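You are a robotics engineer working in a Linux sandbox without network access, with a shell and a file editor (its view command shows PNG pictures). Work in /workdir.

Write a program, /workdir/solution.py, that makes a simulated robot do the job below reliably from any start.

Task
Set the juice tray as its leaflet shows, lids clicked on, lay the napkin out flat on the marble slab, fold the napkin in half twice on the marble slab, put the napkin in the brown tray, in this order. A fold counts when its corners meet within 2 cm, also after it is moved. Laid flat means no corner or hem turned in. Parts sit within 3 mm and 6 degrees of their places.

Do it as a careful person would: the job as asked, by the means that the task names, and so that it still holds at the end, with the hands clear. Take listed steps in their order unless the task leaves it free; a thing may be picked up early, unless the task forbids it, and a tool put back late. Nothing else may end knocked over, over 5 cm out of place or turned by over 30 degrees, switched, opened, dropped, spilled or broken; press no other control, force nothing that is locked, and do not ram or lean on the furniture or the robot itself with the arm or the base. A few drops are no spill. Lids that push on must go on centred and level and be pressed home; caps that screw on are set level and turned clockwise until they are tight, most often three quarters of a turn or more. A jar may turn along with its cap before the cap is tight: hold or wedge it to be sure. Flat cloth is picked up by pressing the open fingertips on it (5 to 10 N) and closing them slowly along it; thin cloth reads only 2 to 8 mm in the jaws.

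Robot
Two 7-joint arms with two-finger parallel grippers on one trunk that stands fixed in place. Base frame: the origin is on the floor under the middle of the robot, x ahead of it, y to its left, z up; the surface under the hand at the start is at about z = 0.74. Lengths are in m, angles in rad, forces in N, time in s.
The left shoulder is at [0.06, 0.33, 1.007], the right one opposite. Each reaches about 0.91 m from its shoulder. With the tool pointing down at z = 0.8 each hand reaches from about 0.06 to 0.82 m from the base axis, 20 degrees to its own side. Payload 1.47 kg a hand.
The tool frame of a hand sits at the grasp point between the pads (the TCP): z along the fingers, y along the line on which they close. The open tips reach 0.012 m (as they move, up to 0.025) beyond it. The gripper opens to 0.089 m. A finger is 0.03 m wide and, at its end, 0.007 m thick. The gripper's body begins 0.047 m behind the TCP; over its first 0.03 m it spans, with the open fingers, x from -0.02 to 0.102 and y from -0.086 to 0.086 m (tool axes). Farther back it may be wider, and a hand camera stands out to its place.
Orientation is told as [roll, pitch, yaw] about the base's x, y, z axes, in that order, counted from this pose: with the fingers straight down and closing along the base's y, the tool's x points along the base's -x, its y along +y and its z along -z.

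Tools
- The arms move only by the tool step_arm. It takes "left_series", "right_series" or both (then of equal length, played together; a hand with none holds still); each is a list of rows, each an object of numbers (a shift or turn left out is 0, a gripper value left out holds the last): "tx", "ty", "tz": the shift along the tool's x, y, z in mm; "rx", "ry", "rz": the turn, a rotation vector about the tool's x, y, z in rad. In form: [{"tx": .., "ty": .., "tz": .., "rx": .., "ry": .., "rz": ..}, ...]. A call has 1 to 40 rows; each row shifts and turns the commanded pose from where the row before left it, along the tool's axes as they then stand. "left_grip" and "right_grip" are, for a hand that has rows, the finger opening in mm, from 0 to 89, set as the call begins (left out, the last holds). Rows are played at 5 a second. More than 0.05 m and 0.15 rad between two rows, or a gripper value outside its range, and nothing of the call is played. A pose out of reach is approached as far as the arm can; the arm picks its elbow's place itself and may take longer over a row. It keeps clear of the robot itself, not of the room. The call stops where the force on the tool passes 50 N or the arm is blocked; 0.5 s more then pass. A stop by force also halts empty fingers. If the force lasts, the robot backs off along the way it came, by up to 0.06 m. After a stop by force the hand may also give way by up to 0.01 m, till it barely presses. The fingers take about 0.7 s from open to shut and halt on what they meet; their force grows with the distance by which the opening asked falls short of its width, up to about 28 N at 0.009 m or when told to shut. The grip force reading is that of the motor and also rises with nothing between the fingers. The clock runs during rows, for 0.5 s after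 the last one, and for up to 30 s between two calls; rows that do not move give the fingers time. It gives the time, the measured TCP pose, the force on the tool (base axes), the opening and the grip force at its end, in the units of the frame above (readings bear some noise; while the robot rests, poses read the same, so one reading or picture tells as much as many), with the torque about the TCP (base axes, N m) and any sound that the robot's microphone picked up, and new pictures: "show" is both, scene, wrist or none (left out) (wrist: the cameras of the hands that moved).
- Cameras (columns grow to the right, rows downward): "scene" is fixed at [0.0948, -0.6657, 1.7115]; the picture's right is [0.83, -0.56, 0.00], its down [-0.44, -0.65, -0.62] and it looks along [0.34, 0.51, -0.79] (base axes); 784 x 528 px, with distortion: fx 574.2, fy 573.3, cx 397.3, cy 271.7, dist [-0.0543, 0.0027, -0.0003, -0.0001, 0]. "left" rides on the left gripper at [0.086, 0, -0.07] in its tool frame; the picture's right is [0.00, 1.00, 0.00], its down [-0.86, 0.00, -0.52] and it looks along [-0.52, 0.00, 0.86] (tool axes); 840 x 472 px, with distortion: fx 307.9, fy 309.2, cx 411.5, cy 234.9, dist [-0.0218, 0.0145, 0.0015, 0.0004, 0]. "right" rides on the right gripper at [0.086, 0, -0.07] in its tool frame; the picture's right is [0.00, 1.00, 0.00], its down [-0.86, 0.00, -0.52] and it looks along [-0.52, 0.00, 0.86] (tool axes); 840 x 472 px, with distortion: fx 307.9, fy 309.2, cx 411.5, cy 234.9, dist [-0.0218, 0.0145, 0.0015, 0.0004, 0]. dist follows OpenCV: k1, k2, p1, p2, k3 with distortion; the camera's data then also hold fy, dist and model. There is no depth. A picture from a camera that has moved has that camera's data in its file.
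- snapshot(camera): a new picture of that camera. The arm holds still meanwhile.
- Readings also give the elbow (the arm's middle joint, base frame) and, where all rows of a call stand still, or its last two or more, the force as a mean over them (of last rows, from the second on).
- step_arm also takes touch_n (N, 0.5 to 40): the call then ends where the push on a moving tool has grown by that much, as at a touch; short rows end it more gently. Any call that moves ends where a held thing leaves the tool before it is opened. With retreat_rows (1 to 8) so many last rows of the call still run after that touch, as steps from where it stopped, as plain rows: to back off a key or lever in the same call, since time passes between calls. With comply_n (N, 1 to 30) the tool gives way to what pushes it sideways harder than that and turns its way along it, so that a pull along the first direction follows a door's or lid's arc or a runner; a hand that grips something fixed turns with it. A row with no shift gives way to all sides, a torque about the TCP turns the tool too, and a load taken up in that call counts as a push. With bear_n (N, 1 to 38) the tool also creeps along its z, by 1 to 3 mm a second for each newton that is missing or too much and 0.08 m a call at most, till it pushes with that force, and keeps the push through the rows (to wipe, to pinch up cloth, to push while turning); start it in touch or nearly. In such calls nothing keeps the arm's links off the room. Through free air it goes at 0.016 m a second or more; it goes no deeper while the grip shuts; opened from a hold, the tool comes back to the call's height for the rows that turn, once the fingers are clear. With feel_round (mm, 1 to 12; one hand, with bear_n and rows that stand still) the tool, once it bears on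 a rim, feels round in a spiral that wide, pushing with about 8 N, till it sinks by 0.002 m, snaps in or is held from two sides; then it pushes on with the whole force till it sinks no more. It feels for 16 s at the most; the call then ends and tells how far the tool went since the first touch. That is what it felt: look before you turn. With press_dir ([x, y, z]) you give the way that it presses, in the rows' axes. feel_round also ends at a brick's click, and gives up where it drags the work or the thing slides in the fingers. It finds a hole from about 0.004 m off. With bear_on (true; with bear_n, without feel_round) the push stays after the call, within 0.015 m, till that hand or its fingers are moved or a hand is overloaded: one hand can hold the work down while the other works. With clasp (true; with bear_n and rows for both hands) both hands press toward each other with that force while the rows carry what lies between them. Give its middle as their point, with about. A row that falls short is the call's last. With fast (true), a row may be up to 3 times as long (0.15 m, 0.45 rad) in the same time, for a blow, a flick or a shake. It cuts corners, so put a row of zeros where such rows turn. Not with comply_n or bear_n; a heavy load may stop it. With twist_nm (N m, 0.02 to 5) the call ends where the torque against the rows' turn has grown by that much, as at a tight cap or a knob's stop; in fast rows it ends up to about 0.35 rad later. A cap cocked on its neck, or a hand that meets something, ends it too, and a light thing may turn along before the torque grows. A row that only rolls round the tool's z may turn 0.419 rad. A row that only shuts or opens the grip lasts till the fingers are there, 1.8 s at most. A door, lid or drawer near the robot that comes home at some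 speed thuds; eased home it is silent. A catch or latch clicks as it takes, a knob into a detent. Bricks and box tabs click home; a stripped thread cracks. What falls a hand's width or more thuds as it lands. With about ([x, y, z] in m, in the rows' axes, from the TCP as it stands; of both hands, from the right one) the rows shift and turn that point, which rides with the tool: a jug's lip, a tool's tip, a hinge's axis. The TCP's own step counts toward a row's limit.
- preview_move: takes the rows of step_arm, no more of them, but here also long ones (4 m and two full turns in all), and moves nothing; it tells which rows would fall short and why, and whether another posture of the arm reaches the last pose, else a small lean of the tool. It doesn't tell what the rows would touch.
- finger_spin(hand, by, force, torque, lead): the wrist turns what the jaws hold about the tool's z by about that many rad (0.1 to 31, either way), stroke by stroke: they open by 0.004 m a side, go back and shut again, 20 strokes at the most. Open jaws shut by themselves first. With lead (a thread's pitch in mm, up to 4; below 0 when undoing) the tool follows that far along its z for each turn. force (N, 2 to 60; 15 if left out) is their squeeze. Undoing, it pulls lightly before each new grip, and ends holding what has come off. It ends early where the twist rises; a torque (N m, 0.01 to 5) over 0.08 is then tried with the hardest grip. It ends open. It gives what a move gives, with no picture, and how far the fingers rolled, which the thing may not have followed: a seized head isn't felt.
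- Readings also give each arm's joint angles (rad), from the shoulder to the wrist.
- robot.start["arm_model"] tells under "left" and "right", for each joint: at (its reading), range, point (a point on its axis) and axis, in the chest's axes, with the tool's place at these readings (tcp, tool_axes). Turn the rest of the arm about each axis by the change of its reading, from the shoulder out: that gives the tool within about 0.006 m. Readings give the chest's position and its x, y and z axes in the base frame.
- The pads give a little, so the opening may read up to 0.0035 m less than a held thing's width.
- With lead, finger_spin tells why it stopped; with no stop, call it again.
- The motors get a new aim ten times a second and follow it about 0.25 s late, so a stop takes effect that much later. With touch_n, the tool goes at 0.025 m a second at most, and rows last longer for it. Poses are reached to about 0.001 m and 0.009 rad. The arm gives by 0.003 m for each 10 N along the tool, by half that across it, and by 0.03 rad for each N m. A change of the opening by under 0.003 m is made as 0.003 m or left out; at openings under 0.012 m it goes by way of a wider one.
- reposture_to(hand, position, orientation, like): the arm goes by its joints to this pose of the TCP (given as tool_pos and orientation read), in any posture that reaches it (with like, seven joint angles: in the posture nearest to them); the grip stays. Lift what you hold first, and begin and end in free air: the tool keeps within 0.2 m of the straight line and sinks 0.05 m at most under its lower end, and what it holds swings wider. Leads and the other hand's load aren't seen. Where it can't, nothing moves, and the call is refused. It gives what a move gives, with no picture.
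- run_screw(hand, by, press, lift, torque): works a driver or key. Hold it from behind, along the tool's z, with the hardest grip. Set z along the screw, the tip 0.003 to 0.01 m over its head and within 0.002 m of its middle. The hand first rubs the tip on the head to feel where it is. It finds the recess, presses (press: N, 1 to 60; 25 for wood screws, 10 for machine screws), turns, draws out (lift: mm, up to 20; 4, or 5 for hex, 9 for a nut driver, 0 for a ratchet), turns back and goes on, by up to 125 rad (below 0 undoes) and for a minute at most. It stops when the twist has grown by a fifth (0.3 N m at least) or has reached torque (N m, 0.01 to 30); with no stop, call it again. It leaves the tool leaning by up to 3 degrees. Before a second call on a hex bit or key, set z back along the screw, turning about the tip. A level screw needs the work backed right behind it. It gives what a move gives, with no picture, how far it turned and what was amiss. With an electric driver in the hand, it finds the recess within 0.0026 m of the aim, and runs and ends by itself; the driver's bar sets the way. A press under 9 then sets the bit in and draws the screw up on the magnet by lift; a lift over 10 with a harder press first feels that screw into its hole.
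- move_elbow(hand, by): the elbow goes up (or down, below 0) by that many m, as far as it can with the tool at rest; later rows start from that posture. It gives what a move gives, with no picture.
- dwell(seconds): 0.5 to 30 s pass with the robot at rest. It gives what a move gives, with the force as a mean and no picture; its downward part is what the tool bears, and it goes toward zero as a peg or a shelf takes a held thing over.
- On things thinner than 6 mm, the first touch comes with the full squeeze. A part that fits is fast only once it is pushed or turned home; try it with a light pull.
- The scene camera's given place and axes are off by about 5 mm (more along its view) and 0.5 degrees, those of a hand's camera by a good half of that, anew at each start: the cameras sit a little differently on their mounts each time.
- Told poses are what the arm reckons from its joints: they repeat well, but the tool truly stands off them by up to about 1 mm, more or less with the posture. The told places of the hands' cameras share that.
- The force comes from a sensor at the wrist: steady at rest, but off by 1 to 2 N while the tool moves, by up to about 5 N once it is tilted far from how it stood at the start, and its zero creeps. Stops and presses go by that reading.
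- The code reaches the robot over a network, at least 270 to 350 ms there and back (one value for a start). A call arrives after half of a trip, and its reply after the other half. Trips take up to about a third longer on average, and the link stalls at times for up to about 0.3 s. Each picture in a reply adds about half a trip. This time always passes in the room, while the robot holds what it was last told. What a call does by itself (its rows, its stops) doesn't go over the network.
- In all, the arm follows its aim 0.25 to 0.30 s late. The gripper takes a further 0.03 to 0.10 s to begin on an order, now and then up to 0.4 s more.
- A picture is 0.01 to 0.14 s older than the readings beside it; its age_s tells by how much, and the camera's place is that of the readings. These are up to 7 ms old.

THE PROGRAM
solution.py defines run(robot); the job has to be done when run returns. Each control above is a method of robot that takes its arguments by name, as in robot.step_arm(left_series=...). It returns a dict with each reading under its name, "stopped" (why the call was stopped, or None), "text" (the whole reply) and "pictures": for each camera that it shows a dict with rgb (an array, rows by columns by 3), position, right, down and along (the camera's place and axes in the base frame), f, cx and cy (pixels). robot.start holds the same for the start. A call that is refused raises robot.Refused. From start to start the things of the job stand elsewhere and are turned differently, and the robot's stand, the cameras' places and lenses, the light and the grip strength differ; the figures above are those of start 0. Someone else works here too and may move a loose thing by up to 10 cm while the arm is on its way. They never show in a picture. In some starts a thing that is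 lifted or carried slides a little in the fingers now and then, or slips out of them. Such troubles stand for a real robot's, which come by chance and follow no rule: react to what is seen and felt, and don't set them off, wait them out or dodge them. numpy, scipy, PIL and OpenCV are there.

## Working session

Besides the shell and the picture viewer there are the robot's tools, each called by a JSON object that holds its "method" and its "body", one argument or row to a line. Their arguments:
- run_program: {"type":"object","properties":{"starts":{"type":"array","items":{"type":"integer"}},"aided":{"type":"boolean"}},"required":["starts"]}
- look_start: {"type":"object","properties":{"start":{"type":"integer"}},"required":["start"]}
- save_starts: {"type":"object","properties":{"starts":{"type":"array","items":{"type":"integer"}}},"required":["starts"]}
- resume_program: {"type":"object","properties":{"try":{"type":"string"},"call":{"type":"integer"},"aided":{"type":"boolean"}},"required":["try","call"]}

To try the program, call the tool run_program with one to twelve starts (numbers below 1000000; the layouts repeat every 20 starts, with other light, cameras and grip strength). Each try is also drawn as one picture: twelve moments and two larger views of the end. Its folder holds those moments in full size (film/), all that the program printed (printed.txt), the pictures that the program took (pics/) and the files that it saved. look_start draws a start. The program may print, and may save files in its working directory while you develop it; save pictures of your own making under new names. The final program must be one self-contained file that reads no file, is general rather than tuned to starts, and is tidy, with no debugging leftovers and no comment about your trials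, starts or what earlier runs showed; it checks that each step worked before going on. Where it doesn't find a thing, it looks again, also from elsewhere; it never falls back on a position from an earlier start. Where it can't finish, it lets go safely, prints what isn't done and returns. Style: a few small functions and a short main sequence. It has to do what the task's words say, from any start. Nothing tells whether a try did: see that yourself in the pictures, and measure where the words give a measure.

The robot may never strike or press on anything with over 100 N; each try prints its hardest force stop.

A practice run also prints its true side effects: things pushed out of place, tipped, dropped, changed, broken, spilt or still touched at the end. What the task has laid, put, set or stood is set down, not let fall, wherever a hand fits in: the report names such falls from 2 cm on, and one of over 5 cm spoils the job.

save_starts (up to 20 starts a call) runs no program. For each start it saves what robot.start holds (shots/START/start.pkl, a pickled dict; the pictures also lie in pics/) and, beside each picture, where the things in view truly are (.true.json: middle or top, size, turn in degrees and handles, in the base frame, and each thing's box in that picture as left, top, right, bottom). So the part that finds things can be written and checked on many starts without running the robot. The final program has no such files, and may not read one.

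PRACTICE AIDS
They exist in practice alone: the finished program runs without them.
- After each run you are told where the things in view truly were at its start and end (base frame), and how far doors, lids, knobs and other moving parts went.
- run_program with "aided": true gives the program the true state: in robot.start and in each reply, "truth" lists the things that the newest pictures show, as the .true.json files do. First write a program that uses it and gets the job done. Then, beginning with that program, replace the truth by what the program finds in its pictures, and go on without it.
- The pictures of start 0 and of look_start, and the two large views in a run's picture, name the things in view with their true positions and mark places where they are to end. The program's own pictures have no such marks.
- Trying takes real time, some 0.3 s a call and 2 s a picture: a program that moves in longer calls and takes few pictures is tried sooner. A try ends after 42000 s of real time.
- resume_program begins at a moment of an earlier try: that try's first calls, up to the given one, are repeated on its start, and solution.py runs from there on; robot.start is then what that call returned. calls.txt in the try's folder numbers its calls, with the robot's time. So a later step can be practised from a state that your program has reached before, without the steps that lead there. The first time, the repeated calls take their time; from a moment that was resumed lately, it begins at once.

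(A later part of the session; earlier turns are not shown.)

{"method": "run_program", "body": {
  "starts": [1,2,3,4,5,6,7,8,9,10,11,12],
  "aided": true
}}

```text
start 1: the program ran to its end; ended at 226 s after 129 calls; force stops 0; side effects: none; picture: runs/039_start1/film.png
truly, at the start (base frame, m): white spice shaker middle [0.394, -0.28, 0.767], turned 161.0 degrees; green juice cup middle [0.38, 0.045, 0.782], turned -125.0 degrees; steel straw middle [0.456, -0.309, 0.82], turned -117.0 degrees; orange juice cup middle [0.398, -0.06, 0.782], turned -89.0 degrees; steel straw middle [0.496, -0.329, 0.82], turned -117.0 degrees; green cup lid middle [0.326, -0.241, 0.754], turned 178.0 degrees; orange cup lid middle [0.342, -0.15, 0.754], turned 62.0 degrees; napkin middle [0.705, 0.302, 0.756], its own corners [[0.777, 0.391, 0.746], [0.805, 0.328, 0.747], [0.748, 0.169, 0.741], [0.601, 0.333, 0.741]], 36% lying open; marble slab top [0.465, 0.275, 0.74], turned -90.0 degrees; brown tray top [0.545, -0.035, 0.746], turned -90.0 degrees; brown tray middle [0.545, -0.09, 0.751], turned -90.0 degrees; steel straw holder middle [0.476, -0.319, 0.762], turned -117.0 degrees; black pulp beaker middle [0.355, -0.372, 0.767], turned -90.0 degrees; green pusher middle [0.52, -0.41, 0.781], turned -90.0 degrees; green froth sieve middle [0.44, -0.405, 0.752], turned -90.0 degrees; clear shot beaker middle [0.355, -0.457, 0.767], turned -90.0 degrees
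truly, at the end (base frame, m): white spice shaker middle [0.545, -0.192, 0.773], turned 168.0 degrees; green juice cup middle [0.612, -0.193, 0.788], turned -162.0 degrees; steel straw middle [0.478, -0.193, 0.823], turned -102.0 degrees; orange juice cup middle [0.479, -0.193, 0.788], turned -57.0 degrees; steel straw middle [0.611, -0.194, 0.822], turned -103.0 degrees; green cup lid middle [0.612, -0.193, 0.839], turned 171.0 degrees; orange cup lid middle [0.479, -0.193, 0.839], turned 47.0 degrees; napkin middle [0.705, 0.302, 0.756], its own corners [[0.777, 0.391, 0.746], [0.805, 0.328, 0.747], [0.748, 0.169, 0.741], [0.601, 0.333, 0.741]], 36% lying open; marble slab top [0.465, 0.275, 0.74], turned -90.0 degrees; brown tray top [0.545, -0.035, 0.746], turned -90.0 degrees; brown tray middle [0.545, -0.09, 0.751], turned -90.0 degrees; leaflet middle [0.819, -0.091, 0.873], turned -81.0 degrees; steel straw holder middle [0.476, -0.319, 0.762], turned -117.0 degrees; green pusher middle [0.52, -0.41, 0.781], turned -90.0 degrees; red feed hopper middle [0.615, -0.425, 0.76], turned -90.0 degrees; green froth sieve middle [0.44, -0.405, 0.752], turned -90.0 degrees

start 2: the program ran to its end; ended at 239 s after 134 calls; force stops 0; side effects: none; picture: runs/039_start2/film.png
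truly, at the start (base frame, m): white spice shaker middle [0.531, -0.29, 0.767], turned -88.0 degrees; green juice cup middle [0.402, -0.131, 0.782], turned -83.0 degrees; steel straw middle [0.618, -0.294, 0.82], turned -103.0 degrees; orange juice cup middle [0.4, 0.089, 0.783], turned -121.0 degrees; steel straw middle [0.661, -0.303, 0.82], turned -103.0 degrees; green cup lid middle [0.428, -0.217, 0.754], turned -95.0 degrees; orange cup lid middle [0.401, -0.297, 0.754], turned 176.0 degrees; napkin middle [0.708, 0.332, 0.756], its own corners [[0.807, 0.376, 0.754], [0.805, 0.294, 0.744], [0.66, 0.182, 0.764], [0.615, 0.416, 0.741]], 44% lying open; marble slab top [0.515, 0.275, 0.74], turned -90.0 degrees; brown tray top [0.595, -0.035, 0.746], turned -90.0 degrees; clear juicing bowl middle [0.43, -0.6, 0.767], turned -90.0 degrees; white wiper cage middle [0.42, -0.755, 0.771], turned -70.0 degrees; clear shot beaker middle [0.405, -0.457, 0.767], turned -90.0 degrees; orange shaft seal middle [0.505, -0.485, 0.746], turned -90.0 degrees; black pulp beaker middle [0.405, -0.372, 0.767], turned -90.0 degrees; red juicer base middle [0.615, -0.635, 0.805], turned -90.0 degrees
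truly, at the end (base frame, m): white spice shaker middle [0.595, -0.192, 0.773], turned -108.0 degrees; green juice cup middle [0.662, -0.192, 0.788], turned 133.0 degrees; steel straw middle [0.529, -0.193, 0.822], turned -89.0 degrees; orange juice cup middle [0.529, -0.192, 0.788], turned -126.0 degrees; steel straw middle [0.662, -0.191, 0.823], turned -91.0 degrees; green cup lid middle [0.662, -0.192, 0.839], turned -86.0 degrees; orange cup lid middle [0.529, -0.192, 0.839], turned -173.0 degrees; napkin middle [0.708, 0.332, 0.756], its own corners [[0.807, 0.376, 0.754], [0.805, 0.294, 0.744], [0.66, 0.182, 0.764], [0.615, 0.416, 0.741]], 44% lying open; marble slab top [0.515, 0.275, 0.74], turned -90.0 degrees; brown tray top [0.595, -0.035, 0.746], turned -90.0 degrees; steel straw holder middle [0.64, -0.299, 0.762], turned -103.0 degrees; brown tray middle [0.595, -0.09, 0.751], turned -90.0 degrees; leaflet middle [0.862, -0.088, 0.873], turned -89.0 degrees; green pusher middle [0.57, -0.41, 0.781], turned -90.0 degrees; red feed hopper middle [0.665, -0.425, 0.76], turned -90.0 degrees; green froth sieve middle [0.49, -0.405, 0.752], turned -90.0 degrees

start 3: the program ran to its end; ended at 229 s after 130 calls; force stops 0; side effects: none; picture: runs/039_start3/film.png
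truly, at the start (base frame, m): white spice shaker middle [0.444, -0.357, 0.767], turned -85.0 degrees; green juice cup middle [0.329, 0.044, 0.783], turned 0.0 degrees; steel straw middle [0.551, -0.393, 0.82], turned -77.0 degrees; orange juice cup middle [0.312, -0.068, 0.782], turned 84.0 degrees; steel straw middle [0.594, -0.383, 0.82], turned -77.0 degrees; green cup lid middle [0.319, -0.308, 0.754], turned 128.0 degrees; orange cup lid middle [0.317, -0.189, 0.754], turned -129.0 degrees; napkin middle [0.658, 0.247, 0.754], its own corners [[0.72, 0.298, 0.768], [0.772, 0.245, 0.742], [0.665, 0.106, 0.776], [0.551, 0.286, 0.749]], 39% lying open; marble slab top [0.415, 0.225, 0.74], turned -90.0 degrees; brown tray top [0.495, -0.085, 0.746], turned -90.0 degrees; brown tray middle [0.495, -0.14, 0.751], turned -90.0 degrees; green pusher middle [0.47, -0.46, 0.781], turned -90.0 degrees; black pulp beaker middle [0.305, -0.422, 0.767], turned -90.0 degrees; steel straw holder middle [0.573, -0.388, 0.762], turned -77.0 degrees; green froth sieve middle [0.39, -0.455, 0.752], turned -90.0 degrees; leaflet middle [0.754, -0.033, 0.873], turned -89.0 degrees
truly, at the end (base frame, m): white spice shaker middle [0.496, -0.243, 0.773], turned -72.0 degrees; green juice cup middle [0.562, -0.241, 0.788], turned -42.0 degrees; steel straw middle [0.428, -0.243, 0.822], turned -62.0 degrees; orange juice cup middle [0.429, -0.243, 0.788], turned -30.0 degrees; steel straw middle [0.561, -0.24, 0.823], turned -66.0 degrees; green cup lid middle [0.562, -0.241, 0.839], turned 134.0 degrees; orange cup lid middle [0.429, -0.243, 0.839], turned -144.0 degrees; napkin middle [0.658, 0.247, 0.754], its own corners [[0.72, 0.298, 0.768], [0.772, 0.245, 0.742],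 [0.665, 0.106, 0.776], [0.551, 0.286, 0.749]], 39% lying open; marble slab top [0.415, 0.225, 0.74], turned -90.0 degrees; brown tray top [0.495, -0.085, 0.746], turned -90.0 degrees; brown tray middle [0.495, -0.14, 0.751], turned -90.0 degrees; steel straw holder middle [0.573, -0.388, 0.762], turned -77.0 degrees; green pusher middle [0.47, -0.46, 0.781], turned -90.0 degrees; red feed hopper middle [0.565, -0.475, 0.76], turned -90.0 degrees; leaflet middle [0.754, -0.033, 0.873], turned -89.0 degrees; green froth sieve middle [0.39, -0.455, 0.752], turned -90.0 degrees

start 4: the program ran to its end; ended at 257 s after 144 calls; force stops 0; side effects: none; picture: runs/039_start4/film.png
truly, at the start (base frame, m): white spice shaker middle [0.335, -0.13, 0.767], turned -156.0 degrees; green juice cup middle [0.336, 0.022, 0.782], turned 125.0 degrees; steel straw middle [0.505, -0.371, 0.82], turned -63.0 degrees; orange juice cup middle [0.308, -0.255, 0.782], turned 179.0 degrees; steel straw middle [0.544, -0.351, 0.82], turned -63.0 degrees; green cup lid middle [0.352, -0.345, 0.754], turned -109.0 degrees; orange cup lid middle [0.385, -0.253, 0.754], turned -102.0 degrees; napkin middle [0.6, 0.241, 0.759], its own corners [[0.69, 0.269, 0.758], [0.707, 0.205, 0.741], [0.58, 0.111, 0.756], [0.558, 0.313, 0.761]], 34% lying open; marble slab top [0.465, 0.225, 0.74], turned -90.0 degrees; brown tray top [0.545, -0.085, 0.746], turned -90.0 degrees; clear juicing bowl middle [0.38, -0.65, 0.767], turned -90.0 degrees; clear shot beaker middle [0.355, -0.507, 0.767], turned -90.0 degrees; orange shaft seal middle [0.455, -0.535, 0.746], turned -90.0 degrees; white wiper cage middle [0.37, -0.805, 0.771], turned -70.0 degrees; black pulp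 beaker middle [0.355, -0.422, 0.767], turned -90.0 degrees; green froth sieve middle [0.44, -0.455, 0.752], turned -90.0 degrees
truly, at the end (base frame, m): white spice shaker middle [0.544, -0.243, 0.773], turned 178.0 degrees; green juice cup middle [0.611, -0.242, 0.788], turned -68.0 degrees; steel straw middle [0.477, -0.243, 0.823], turned -45.0 degrees; orange juice cup middle [0.478, -0.242, 0.788], turned -117.0 degrees; steel straw middle [0.611, -0.242, 0.822], turned -52.0 degrees; green cup lid middle [0.611, -0.242, 0.839], turned -104.0 degrees; orange cup lid middle [0.478, -0.242, 0.839], turned -102.0 degrees; napkin middle [0.6, 0.241, 0.759], its own corners [[0.69, 0.269, 0.758], [0.707, 0.205, 0.741], [0.58, 0.111, 0.756], [0.558, 0.313, 0.761]], 34% lying open; marble slab top [0.465, 0.225, 0.74], turned -90.0 degrees; brown tray top [0.545, -0.085, 0.746], turned -90.0 degrees; brown tray middle [0.545, -0.14, 0.751], turned -90.0 degrees; steel straw holder middle [0.524, -0.361, 0.762], turned -63.0 degrees; leaflet middle [0.807, -0.124, 0.873], turned -93.0 degrees; green pusher middle [0.52, -0.46, 0.781], turned -90.0 degrees; red feed hopper middle [0.615, -0.475, 0.76], turned -90.0 degrees; green froth sieve middle [0.44, -0.455, 0.752], turned -90.0 degrees

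start 5: the program ran to its end; ended at 227 s after 129 calls; force stops 0; side effects: none; picture: runs/039_start5/film.png
truly, at the start (base frame, m): white spice shaker middle [0.465, -0.314, 0.767], turned 37.0 degrees; green juice cup middle [0.388, 0.086, 0.783], turned -8.0 degrees; steel straw middle [0.527, -0.324, 0.82], turned -87.0 degrees; orange juice cup middle [0.345, -0.016, 0.782], turned 60.0 degrees; steel straw middle [0.571, -0.321, 0.82], turned -87.0 degrees; green cup lid middle [0.356, -0.298, 0.754], turned 89.0 degrees; orange cup lid middle [0.373, -0.116, 0.754], turned -103.0 degrees; napkin middle [0.665, 0.306, 0.759], its own corners [[0.735, 0.372, 0.741], [0.776, 0.311, 0.741], [0.656, 0.164, 0.776], [0.558, 0.367, 0.741]], 39% lying open; marble slab top [0.465, 0.275, 0.74], turned -90.0 degrees; brown tray top [0.545, -0.035, 0.746], turned -90.0 degrees; brown tray middle [0.545, -0.09, 0.751], turned -90.0 degrees; black pulp beaker middle [0.355, -0.372, 0.767], turned -90.0 degrees; steel straw holder middle [0.549, -0.322, 0.762], turned -87.0 degrees; green pusher middle [0.52, -0.41, 0.781], turned -90.0 degrees; green froth sieve middle [0.44, -0.405, 0.752], turned -90.0 degrees; clear shot beaker middle [0.355, -0.457, 0.767], turned -90.0 degrees
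truly, at the end (base frame, m): white spice shaker middle [0.545, -0.193, 0.773], turned 36.0 degrees; green juice cup middle [0.612, -0.193, 0.788], turned -36.0 degrees; steel straw middle [0.479, -0.194, 0.822], turned -70.0 degrees; orange juice cup middle [0.479, -0.193, 0.788], turned -44.0 degrees; steel straw middle [0.611, -0.193, 0.823], turned -73.0 degrees; green cup lid middle [0.612, -0.193, 0.839], turned 98.0 degrees; orange cup lid middle [0.479, -0.193, 0.839], turned -119.0 degrees; napkin middle [0.665, 0.306, 0.759], its own corners [[0.735, 0.372, 0.741], [0.776, 0.311, 0.741], [0.656, 0.164, 0.776], [0.558, 0.367, 0.741]], 39% lying open; marble slab top [0.465, 0.275, 0.74], turned -90.0 degrees; brown tray top [0.545, -0.035, 0.746], turned -90.0 degrees; brown tray middle [0.545, -0.09, 0.751], turned -90.0 degrees; steel straw holder middle [0.549, -0.323, 0.762], turned -87.0 degrees; leaflet middle [0.838, -0.108, 0.873], turned -89.0 degrees; green pusher middle [0.52, -0.41, 0.781], turned -90.0 degrees; red feed hopper middle [0.615, -0.425, 0.76], turned -90.0 degrees; green froth sieve middle [0.44, -0.405, 0.752], turned -90.0 degrees

start 6: the program ran to its end; ended at 237 s after 130 calls; force stops 0; side effects: none; picture: runs/039_start6/film.png
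truly, at the start (base frame, m): white spice shaker middle [0.387, -0.349, 0.767], turned -137.0 degrees; green juice cup middle [0.298, 0.041, 0.783], turned 108.0 degrees; steel straw middle [0.494, -0.344, 0.82], turned -109.0 degrees; orange juice cup middle [0.289, -0.081, 0.782], turned -117.0 degrees; steel straw middle [0.536, -0.358, 0.82], turned -109.0 degrees; green cup lid middle [0.294, -0.329, 0.754], turned -140.0 degrees; orange cup lid middle [0.327, -0.218, 0.754], turned 178.0 degrees; napkin middle [0.586, 0.253, 0.759], its own corners [[0.686, 0.294, 0.741], [0.66, 0.211, 0.741], [0.531, 0.123, 0.742], [0.516, 0.345, 0.741]], 35% lying open; marble slab top [0.415, 0.225, 0.74], turned -90.0 degrees; brown tray top [0.495, -0.085, 0.746], turned -90.0 degrees; steel straw holder middle [0.515, -0.351, 0.762], turned -109.0 degrees; leaflet middle [0.763, -0.162, 0.873], turned -101.0 degrees; brown tray middle [0.495, -0.14, 0.751], turned -90.0 degrees; green pusher middle [0.47, -0.46, 0.781], turned -90.0 degrees; red feed hopper middle [0.565, -0.475, 0.76], turned -90.0 degrees
truly, at the end (base frame, m): white spice shaker middle [0.495, -0.242, 0.773], turned -171.0 degrees; green juice cup middle [0.562, -0.243, 0.788], turned 61.0 degrees; steel straw middle [0.428, -0.242, 0.823], turned -94.0 degrees; orange juice cup middle [0.429, -0.242, 0.788], turned -83.0 degrees; steel straw middle [0.562, -0.243, 0.822], turned -96.0 degrees; green cup lid middle [0.562, -0.243, 0.839], turned -126.0 degrees; orange cup lid middle [0.429, -0.242, 0.839], turned 170.0 degrees; napkin middle [0.586, 0.253, 0.759], its own corners [[0.686, 0.294, 0.741], [0.66, 0.211, 0.741], [0.531, 0.123, 0.742], [0.516, 0.345, 0.741]], 35% lying open;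 marble slab top [0.415, 0.225, 0.74], turned -90.0 degrees; brown tray top [0.495, -0.085, 0.746], turned -90.0 degrees; steel straw holder middle [0.515, -0.351, 0.762], turned -109.0 degrees; brown tray middle [0.495, -0.14, 0.751], turned -90.0 degrees; leaflet middle [0.763, -0.162, 0.873], turned -101.0 degrees; green pusher middle [0.47, -0.46, 0.781], turned -90.0 degrees; red feed hopper middle [0.565, -0.475, 0.76], turned -90.0 degrees; green froth sieve middle [0.39, -0.455, 0.752], turned -90.0 degrees

start 7: the program ran to its end; ended at 234 s after 130 calls; force stops 0; side effects: none; picture: runs/039_start7/film.png
truly, at the start (base frame, m): white spice shaker middle [0.487, -0.423, 0.767], turned 169.0 degrees; green juice cup middle [0.209, -0.042, 0.782], turned 42.0 degrees; steel straw middle [0.387, -0.398, 0.82], turned -82.0 degrees; orange juice cup middle [0.252, -0.136, 0.782], turned -69.0 degrees; steel straw middle [0.431, -0.392, 0.82], turned -82.0 degrees; green cup lid middle [0.287, -0.329, 0.754], turned -74.0 degrees; orange cup lid middle [0.235, -0.245, 0.754], turned -88.0 degrees; napkin middle [0.519, 0.201, 0.755], its own corners [[0.593, 0.254, 0.757], [0.625, 0.206, 0.741], [0.556, 0.066, 0.747], [0.391, 0.229, 0.741]], 41% lying open; marble slab top [0.365, 0.175, 0.74], turned -90.0 degrees; brown tray top [0.445, -0.135, 0.746], turned -90.0 degrees; brown tray middle [0.445, -0.19, 0.751], turned -90.0 degrees; steel straw holder middle [0.409, -0.395, 0.762], turned -82.0 degrees; leaflet middle [0.707, -0.221, 0.873], turned -83.0 degrees; green pusher middle [0.42, -0.51, 0.781], turned -90.0 degrees; black pulp beaker middle [0.255, -0.472, 0.767], turned -90.0 degrees; green froth sieve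 middle [0.34, -0.505, 0.752], turned -90.0 degrees
truly, at the end (base frame, m): white spice shaker middle [0.446, -0.291, 0.773], turned -114.0 degrees; green juice cup middle [0.511, -0.29, 0.788], turned -157.0 degrees; steel straw middle [0.379, -0.29, 0.822], turned -61.0 degrees; orange juice cup middle [0.379, -0.291, 0.788], turned -17.0 degrees; steel straw middle [0.511, -0.291, 0.822], turned -67.0 degrees; green cup lid middle [0.511, -0.29, 0.839], turned -67.0 degrees; orange cup lid middle [0.379, -0.291, 0.839], turned -103.0 degrees; napkin middle [0.519, 0.201, 0.755], its own corners [[0.593, 0.254, 0.757], [0.625, 0.206, 0.741], [0.556, 0.066, 0.747], [0.391, 0.229, 0.741]], 41% lying open; marble slab top [0.365, 0.175, 0.74], turned -90.0 degrees; brown tray top [0.445, -0.135, 0.746], turned -90.0 degrees; brown tray middle [0.445, -0.19, 0.751], turned -90.0 degrees; leaflet middle [0.707, -0.221, 0.873], turned -83.0 degrees; steel straw holder middle [0.409, -0.395, 0.762], turned -82.0 degrees; green pusher middle [0.42, -0.51, 0.781], turned -90.0 degrees; red feed hopper middle [0.515, -0.525, 0.76], turned -90.0 degrees; green froth sieve middle [0.34, -0.505, 0.752], turned -90.0 degrees

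start 8: the program ran to its end; ended at 245 s after 131 calls; force stops 0; side effects: none; picture: runs/039_start8/film.png
truly, at the start (base frame, m): white spice shaker middle [0.615, -0.302, 0.767], turned -12.0 degrees; green juice cup middle [0.361, -0.009, 0.782], turned 137.0 degrees; steel straw middle [0.512, -0.303, 0.82], turned -102.0 degrees; orange juice cup middle [0.327, -0.109, 0.782], turned -176.0 degrees; steel straw middle [0.555, -0.312, 0.82], turned -102.0 degrees; green cup lid middle [0.323, -0.262, 0.754], turned 59.0 degrees; orange cup lid middle [0.434, -0.326, 0.754], turned -9.0 degrees; napkin middle [0.651, 0.337, 0.755], its own corners [[0.705, 0.415, 0.751], [0.761, 0.356, 0.741], [0.705, 0.202, 0.741], [0.531, 0.348, 0.741]], 41% lying open; marble slab top [0.465, 0.275, 0.74], turned -90.0 degrees; brown tray top [0.545, -0.035, 0.746], turned -90.0 degrees; black pulp beaker middle [0.355, -0.372, 0.767], turned -90.0 degrees; steel straw holder middle [0.534, -0.308, 0.762], turned -102.0 degrees; green froth sieve middle [0.44, -0.405, 0.752], turned -90.0 degrees; green pusher middle [0.52, -0.41, 0.781], turned -90.0 degrees; brown tray middle [0.545, -0.09, 0.751], turned -90.0 degrees; clear shot beaker middle [0.355, -0.457, 0.767], turned -90.0 degrees
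truly, at the end (base frame, m): white spice shaker middle [0.545, -0.192, 0.773], turned 23.0 degrees; green juice cup middle [0.612, -0.192, 0.788], turned 118.0 degrees; steel straw middle [0.478, -0.191, 0.822], turned -87.0 degrees; orange juice cup middle [0.479, -0.191, 0.788], turned -93.0 degrees; steel straw middle [0.611, -0.192, 0.823], turned -89.0 degrees; green cup lid middle [0.612, -0.192, 0.839], turned 57.0 degrees; orange cup lid middle [0.479, -0.191, 0.839], turned 8.0 degrees; napkin middle [0.651, 0.337, 0.755], its own corners [[0.705, 0.415, 0.751], [0.761, 0.356, 0.741], [0.705, 0.202, 0.741], [0.531, 0.348, 0.741]], 41% lying open; marble slab top [0.465, 0.275, 0.74], turned -90.0 degrees; brown tray top [0.545, -0.035, 0.746], turned -90.0 degrees; brown tray middle [0.545, -0.09, 0.751], turned -90.0 degrees; steel straw holder middle [0.534, -0.308, 0.762], turned -102.0 degrees; leaflet middle [0.806, -0.062, 0.873], turned -92.0 degrees; green pusher middle [0.52, -0.41, 0.781], turned -90.0 degrees; red feed hopper middle [0.615, -0.425, 0.76], turned -90.0 degrees; green froth sieve middle [0.44, -0.405, 0.752], turned -90.0 degrees

start 9: the program ran to its end; ended at 233 s after 129 calls; force stops 0; side effects: none; picture: runs/039_start9/film.png
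truly, at the start (base frame, m): white spice shaker middle [0.299, -0.192, 0.767], turned -48.0 degrees; green juice cup middle [0.357, 0.044, 0.783], turned 18.0 degrees; steel straw middle [0.559, -0.375, 0.82], turned -76.0 degrees; orange juice cup middle [0.331, -0.077, 0.782], turned -60.0 degrees; steel straw middle [0.602, -0.364, 0.82], turned -76.0 degrees; green cup lid middle [0.387, -0.289, 0.754], turned -159.0 degrees; orange cup lid middle [0.374, -0.182, 0.754], turned -102.0 degrees; napkin middle [0.702, 0.231, 0.756], its own corners [[0.776, 0.314, 0.741], [0.8, 0.232, 0.741], [0.72, 0.097, 0.747], [0.593, 0.261, 0.742]], 33% lying open; marble slab top [0.465, 0.225, 0.74], turned -90.0 degrees; brown tray top [0.545, -0.085, 0.746], turned -90.0 degrees; brown tray middle [0.545, -0.14, 0.751], turned -90.0 degrees; steel straw holder middle [0.581, -0.369, 0.762], turned -76.0 degrees; green pusher middle [0.52, -0.46, 0.781], turned -90.0 degrees; black pulp beaker middle [0.355, -0.422, 0.767], turned -90.0 degrees; green froth sieve middle [0.44, -0.455, 0.752], turned -90.0 degrees; red feed hopper middle [0.615, -0.475, 0.76], turned -90.0 degrees
truly, at the end (base frame, m): white spice shaker middle [0.545, -0.243, 0.773], turned -60.0 degrees; green juice cup middle [0.612, -0.242, 0.788], turned -32.0 degrees; steel straw middle [0.478, -0.241, 0.822], turned -60.0 degrees; orange juice cup middle [0.478, -0.242, 0.788], turned -92.0 degrees; steel straw middle [0.612, -0.242, 0.823], turned -66.0 degrees; green cup lid middle [0.612, -0.242, 0.839], turned -160.0 degrees; orange cup lid middle [0.478, -0.242, 0.839], turned -115.0 degrees; napkin middle [0.702, 0.231, 0.756], its own corners [[0.776, 0.314, 0.741], [0.8, 0.232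, 0.741], [0.72, 0.097, 0.747], [0.593, 0.261, 0.742]], 33% lying open; marble slab top [0.465, 0.225, 0.74], turned -90.0 degrees; brown tray top [0.545, -0.085, 0.746], turned -90.0 degrees; brown tray middle [0.545, -0.14, 0.751], turned -90.0 degrees; steel straw holder middle [0.581, -0.369, 0.762], turned -76.0 degrees; green pusher middle [0.52, -0.46, 0.781], turned -90.0 degrees; red feed hopper middle [0.615, -0.475, 0.76], turned -90.0 degrees; leaflet middle [0.831, -0.07, 0.873], turned -97.0 degrees; green froth sieve middle [0.44, -0.455, 0.752], turned -90.0 degrees

start 10: the program ran to its end; ended at 242 s after 135 calls; force stops 0; side effects: none; picture: runs/039_start10/film.png
truly, at the start (base frame, m): white spice shaker middle [0.614, -0.407, 0.767], turned -146.0 degrees; green juice cup middle [0.427, -0.007, 0.783], turned -180.0 degrees; steel straw middle [0.504, -0.43, 0.82], turned -72.0 degrees; orange juice cup middle [0.336, -0.054, 0.782], turned 54.0 degrees; steel straw middle [0.546, -0.416, 0.82], turned -72.0 degrees; green cup lid middle [0.423, -0.333, 0.754], turned -64.0 degrees; orange cup lid middle [0.404, -0.236, 0.754], turned -113.0 degrees; napkin middle [0.723, 0.229, 0.756], its own corners [[0.825, 0.267, 0.741], [0.819, 0.181, 0.742], [0.633, 0.101, 0.769], [0.68, 0.334, 0.741]], 40% lying open; marble slab top [0.515, 0.175, 0.74], turned -90.0 degrees; brown tray top [0.595, -0.135, 0.746], turned -90.0 degrees; clear shot beaker middle [0.405, -0.557, 0.767], turned -90.0 degrees; clear juicing bowl middle [0.43, -0.7, 0.767], turned -90.0 degrees; black pulp beaker middle [0.405, -0.472, 0.767], turned -90.0 degrees; white wiper cage middle [0.42, -0.855, 0.771], turned -70.0 degrees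; orange shaft seal middle [0.505, -0.585, 0.746], turned -90.0 degrees; green froth sieve middle [0.49, -0.505, 0.752], turned -90.0 degrees
truly, at the end (base frame, m): white spice shaker middle [0.596, -0.292, 0.773], turned -134.0 degrees; green juice cup middle [0.662, -0.292, 0.788], turned 140.0 degrees; steel straw middle [0.528, -0.29, 0.822], turned -51.0 degrees; orange juice cup middle [0.529, -0.291, 0.788], turned -2.0 degrees; steel straw middle [0.662, -0.292, 0.822], turned -58.0 degrees; green cup lid middle [0.662, -0.292, 0.839], turned -60.0 degrees; orange cup lid middle [0.528, -0.291, 0.839], turned -125.0 degrees; napkin middle [0.723, 0.229, 0.756], its own corners [[0.825, 0.267, 0.741], [0.819, 0.181, 0.742], [0.633, 0.101, 0.769], [0.68, 0.334, 0.741]], 40% lying open; marble slab top [0.515, 0.175, 0.74], turned -90.0 degrees; brown tray top [0.595, -0.135, 0.746], turned -90.0 degrees; brown tray middle [0.595, -0.19, 0.751], turned -90.0 degrees; steel straw holder middle [0.525, -0.423, 0.762], turned -72.0 degrees; green pusher middle [0.57, -0.51, 0.781], turned -90.0 degrees; red feed hopper middle [0.665, -0.525, 0.76], turned -90.0 degrees; leaflet middle [0.859, -0.087, 0.873], turned -94.0 degrees; green froth sieve middle [0.49, -0.505, 0.752], turned -90.0 degrees

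start 11: the program ran to its end; ended at 251 s after 134 calls; force stops 0; side effects: none; picture: runs/039_start11/film.png
truly, at the start (base frame, m): white spice shaker middle [0.728, -0.39, 0.767], turned -52.0 degrees; green juice cup middle [0.361, -0.05, 0.782], turned -85.0 degrees; steel straw middle [0.497, -0.417, 0.82], turned -94.0 degrees; orange juice cup middle [0.378, -0.154, 0.782], turned 97.0 degrees; steel straw middle [0.541, -0.419, 0.82], turned -94.0 degrees; green cup lid middle [0.378, -0.333, 0.754], turned 15.0 degrees; orange cup lid middle [0.353, -0.236, 0.754], turned 167.0 degrees; napkin middle [0.641, 0.227, 0.759], its own corners [[0.735, 0.262, 0.742], [0.711, 0.163, 0.741], [0.564, 0.111, 0.784], [0.581, 0.319, 0.741]], 38% lying open; marble slab top [0.465, 0.175, 0.74], turned -90.0 degrees; brown tray top [0.545, -0.135, 0.746], turned -90.0 degrees; brown tray middle [0.545, -0.19, 0.751], turned -90.0 degrees; steel straw holder middle [0.519, -0.418, 0.762], turned -94.0 degrees; black pulp beaker middle [0.355, -0.472, 0.767], turned -90.0 degrees; green pusher middle [0.52, -0.51, 0.781], turned -90.0 degrees; green froth sieve middle [0.44, -0.505, 0.752], turned -90.0 degrees
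truly, at the end (base frame, m): white spice shaker middle [0.545, -0.292, 0.773], turned 99.0 degrees; green juice cup middle [0.611, -0.292, 0.788], turned -131.0 degrees; steel straw middle [0.478, -0.291, 0.822], turned -77.0 degrees; orange juice cup middle [0.478, -0.292, 0.788], turned 43.0 degrees; steel straw middle [0.61, -0.292, 0.822], turned -79.0 degrees; green cup lid middle [0.611, -0.292, 0.839], turned 21.0 degrees; orange cup lid middle [0.478, -0.292, 0.839], turned 144.0 degrees; napkin middle [0.641, 0.227, 0.759], its own corners [[0.735, 0.262, 0.742], [0.711, 0.163, 0.741], [0.564, 0.111, 0.784], [0.581, 0.319, 0.741]], 38% lying open; marble slab top [0.465, 0.175, 0.74], turned -90.0 degrees; brown tray top [0.545, -0.135, 0.746], turned -90.0 degrees; brown tray middle [0.545, -0.19, 0.751], turned -90.0 degrees; steel straw holder middle [0.519, -0.418, 0.762], turned -94.0 degrees; green pusher middle [0.52, -0.51, 0.781], turned -90.0 degrees; red feed hopper middle [0.615, -0.525, 0.76], turned -90.0 degrees; leaflet middle [0.857, -0.104, 0.873], turned -91.0 degrees; green froth sieve middle [0.44, -0.505, 0.752], turned -90.0 degrees

start 12: the program ran to its end; ended at 235 s after 129 calls; force stops 0; side effects: none; picture: runs/039_start12/film.png
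truly, at the start (base frame, m): white spice shaker middle [0.356, -0.357, 0.767], turned -60.0 degrees; green juice cup middle [0.335, 0.039, 0.783], turned 72.0 degrees; steel straw middle [0.445, -0.33, 0.82], turned -114.0 degrees; orange juice cup middle [0.334, -0.077, 0.782], turned -90.0 degrees; steel straw middle [0.486, -0.348, 0.82], turned -114.0 degrees; green cup lid middle [0.354, -0.274, 0.754], turned -89.0 degrees; orange cup lid middle [0.33, -0.191, 0.754], turned -11.0 degrees; napkin middle [0.638, 0.246, 0.759], its own corners [[0.727, 0.285, 0.742], [0.708, 0.188, 0.741], [0.585, 0.112, 0.763], [0.561, 0.339, 0.741]], 39% lying open; marble slab top [0.465, 0.225, 0.74], turned -90.0 degrees; brown tray top [0.515, -0.064, 0.746], turned -89.0 degrees; steel straw holder middle [0.466, -0.339, 0.762], turned -114.0 degrees; brown tray middle [0.516, -0.119, 0.751], turned -89.0 degrees; black pulp beaker middle [0.355, -0.422, 0.767], turned -90.0 degrees; green pusher middle [0.52, -0.46, 0.781], turned -90.0 degrees; green froth sieve middle [0.44, -0.455, 0.752], turned -90.0 degrees; clear shot beaker middle [0.355, -0.507, 0.767], turned -90.0 degrees
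truly, at the end (base frame, m): white spice shaker middle [0.519, -0.221, 0.773], turned 33.0 degrees; green juice cup middle [0.585, -0.22, 0.788], turned -6.0 degrees; steel straw middle [0.451, -0.22, 0.822], turned -98.0 degrees; orange juice cup middle [0.451, -0.221, 0.788], turned -95.0 degrees; steel straw middle [0.584, -0.219, 0.823], turned -85.0 degrees; green cup lid middle [0.585, -0.22, 0.839], turned -88.0 degrees; orange cup lid middle [0.451, -0.221, 0.839], turned -24.0 degrees; napkin middle [0.638, 0.246, 0.759], its own corners [[0.727, 0.285, 0.742], [0.708, 0.188, 0.741], [0.585, 0.112, 0.763], [0.561, 0.339, 0.741]], 39% lying open; marble slab top [0.465, 0.225, 0.74], turned -90.0 degrees; brown tray top [0.515, -0.064, 0.746], turned -89.0 degrees; leaflet middle [0.774, -0.155, 0.873], turned -86.0 degrees; brown tray middle [0.516, -0.119, 0.751], turned -89.0 degrees; steel straw holder middle [0.466, -0.339, 0.762], turned -114.0 degrees; green pusher middle [0.52, -0.46, 0.781], turned -90.0 degrees; red feed hopper middle [0.615, -0.475, 0.76], turned -90.0 degrees; green froth sieve middle [0.44, -0.455, 0.752], turned -90.0 degrees
```

```bash
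cd /workdir; for d in $(ls -dv runs/039*); do echo "== $d $(tail -1 $d/printed.txt | cut -c1-100)"; grep -E "SLIPPED|MOVED|MISSED|TIGHT|fell|reach" $d/log.txt | cut -c1-150; grep held $d/log.txt | awk '{printf "%s/%s ", $(NF-4), $(NF-2)}'; echo; done
```

```text
== runs/039_start1 
[1,-1,-31]/1 [-1,-1,-38]/0 [0,-1,-38]/0 [0,0,-27]/0 [0,-1,-27]/0 [0,-1,-68]/0 [0,-1,-69]/0 
== runs/039_start2 
   MOVED late green lid [-41,-42]
[0,0,-30]/0 [0,1,-36]/1 [0,0,-39]/0 [0,-1,-27]/1 [0,0,-27]/0 [1,0,-69]/0 [0,0,-69]/0 
== runs/039_start3 
[1,-1,-31]/1 [1,1,-37]/0 [-1,1,-38]/1 [0,-1,-27]/0 [0,1,-26]/1 [1,0,-70]/1 [0,1,-70]/0 
== runs/039_start4 
   SLIPPED green lid across [413,-320,914]
   fell [0.353, -0.34, 0.754] 0 [0.74, 0.768]
[0,-1,-31]/0 [-1,0,-38]/1 [-1,-1,-33]/0 [-1,0,-27]/0 the/{'heard': [0,0,-26]/0 [0,-1,-70]/0 [0,0,-69]/0 
== runs/039_start5 
[0,-2,-32]/0 [1,-1,-38]/0 [1,-1,-37]/1 [0,-1,-27]/0 [0,-2,-27]/0 [2,0,-70]/0 [1,-1,-69]/0 
== runs/039_start6 
[2] t=13  |r [441,108,944] F[0.0, -0.1, -0.3] w88.9 g0  {'right hand out of reach, approached as far as the arm can': 'row 34 (row 34: joint 1 at its 
[4] t=15  |r [442,108,951] F[-0.1, -0.1, -0.1] w88.9 g0  {'right hand out of reach, approached as far as the arm can': 'row 2 (row 2: joint 1 at its e
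   TIGHT 3.14 -4
[0,-3,-30]/1 [-1,0,-38]/1 [0,-1,-38]/1 [0,0,-27]/0 [1,-1,-27]/0 [-1,-1,-70]/0 [0,0,-69]/0 
== runs/039_start7 
   TIGHT 3.14 -7
   TIGHT 3.14 -29
[0,1,-30]/0 [0,1,-37]/0 [-1,1,-38]/0 [-2,0,-29]/0 [-1,0,-26]/0 [0,0,-70]/1 [1,1,-70]/0 
== runs/039_start8 
[0,0,-31]/0 [0,2,-38]/1 [1,1,-37]/0 [0,0,-27]/0 [0,0,-26]/1 [0,0,-70]/0 [0,1,-70]/1 
== runs/039_start9 
[0,0,-28]/1 [0,0,-37]/0 [0,1,-37]/1 [0,0,-26]/0 [1,1,-27]/0 [1,1,-70]/0 [0,0,-70]/0 
== runs/039_start10 
   MOVED late green cup [-53,-59]
[1,0,-30]/1 [0,0,-38]/0 [1,0,-37]/0 [0,1,-26]/0 [1,1,-26]/0 [2,1,-72]/0 [1,0,-70]/0 
== runs/039_start11 
   TIGHT 0.45 -25
   MOVED late orange lid [16,87]
[0,0,-30]/0 [0,0,-38]/0 [0,0,-38]/0 [0,0,-28]/0 [-1,0,-26]/1 [1,1,-71]/1 [0,0,-69]/0 
== runs/039_start12 
[1,1,-30]/0 [-1,1,-38]/0 [0,0,-37]/1 [0,1,-27]/1 [0,1,-27]/0 [1,1,-69]/0 [-1,2,-70]/1 
```

```bash
cd /workdir; ls; ls dev runs
```

```text
dev
pics
runs
shots
solution.py
start0
dev:
__pycache__
asm.py
calib.py
cl.py
core.py
dbg.py
geo.py
kin.py
last.sh
layouts.py
lib.py
log.txt
m1.png
m2.png
mont.py
orth.py
ortho.py
pics.py
pv.py
t1.py
tcal.py

runs:
002_start0
003_start7
004_start2
004_start7
005_start7
006_start7
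007_start7
008_start7
009_start7
010_start7
011_start7
012_start7
013_start7
014_start0
014_start14
014_start15
014_start3
015_start0
015_start14
015_start15
015_start8
016_start7
017_start7
018_start7
019_start7
020_start7
021_start7
022_start7
023_start0
023_start15
023_start8
024_start0
025_start8
026_start0
027_start0
028_start0
029_start0
030_start0
031_start0
032_start0
033_start0
034_start0
035_start0
036_start0
037_start0
038_start0
038_start14
039_start1
039_start10
039_start11
039_start12
039_start2
039_start3
039_start4
039_start5
039_start6
039_start7
039_start8
039_start9
```

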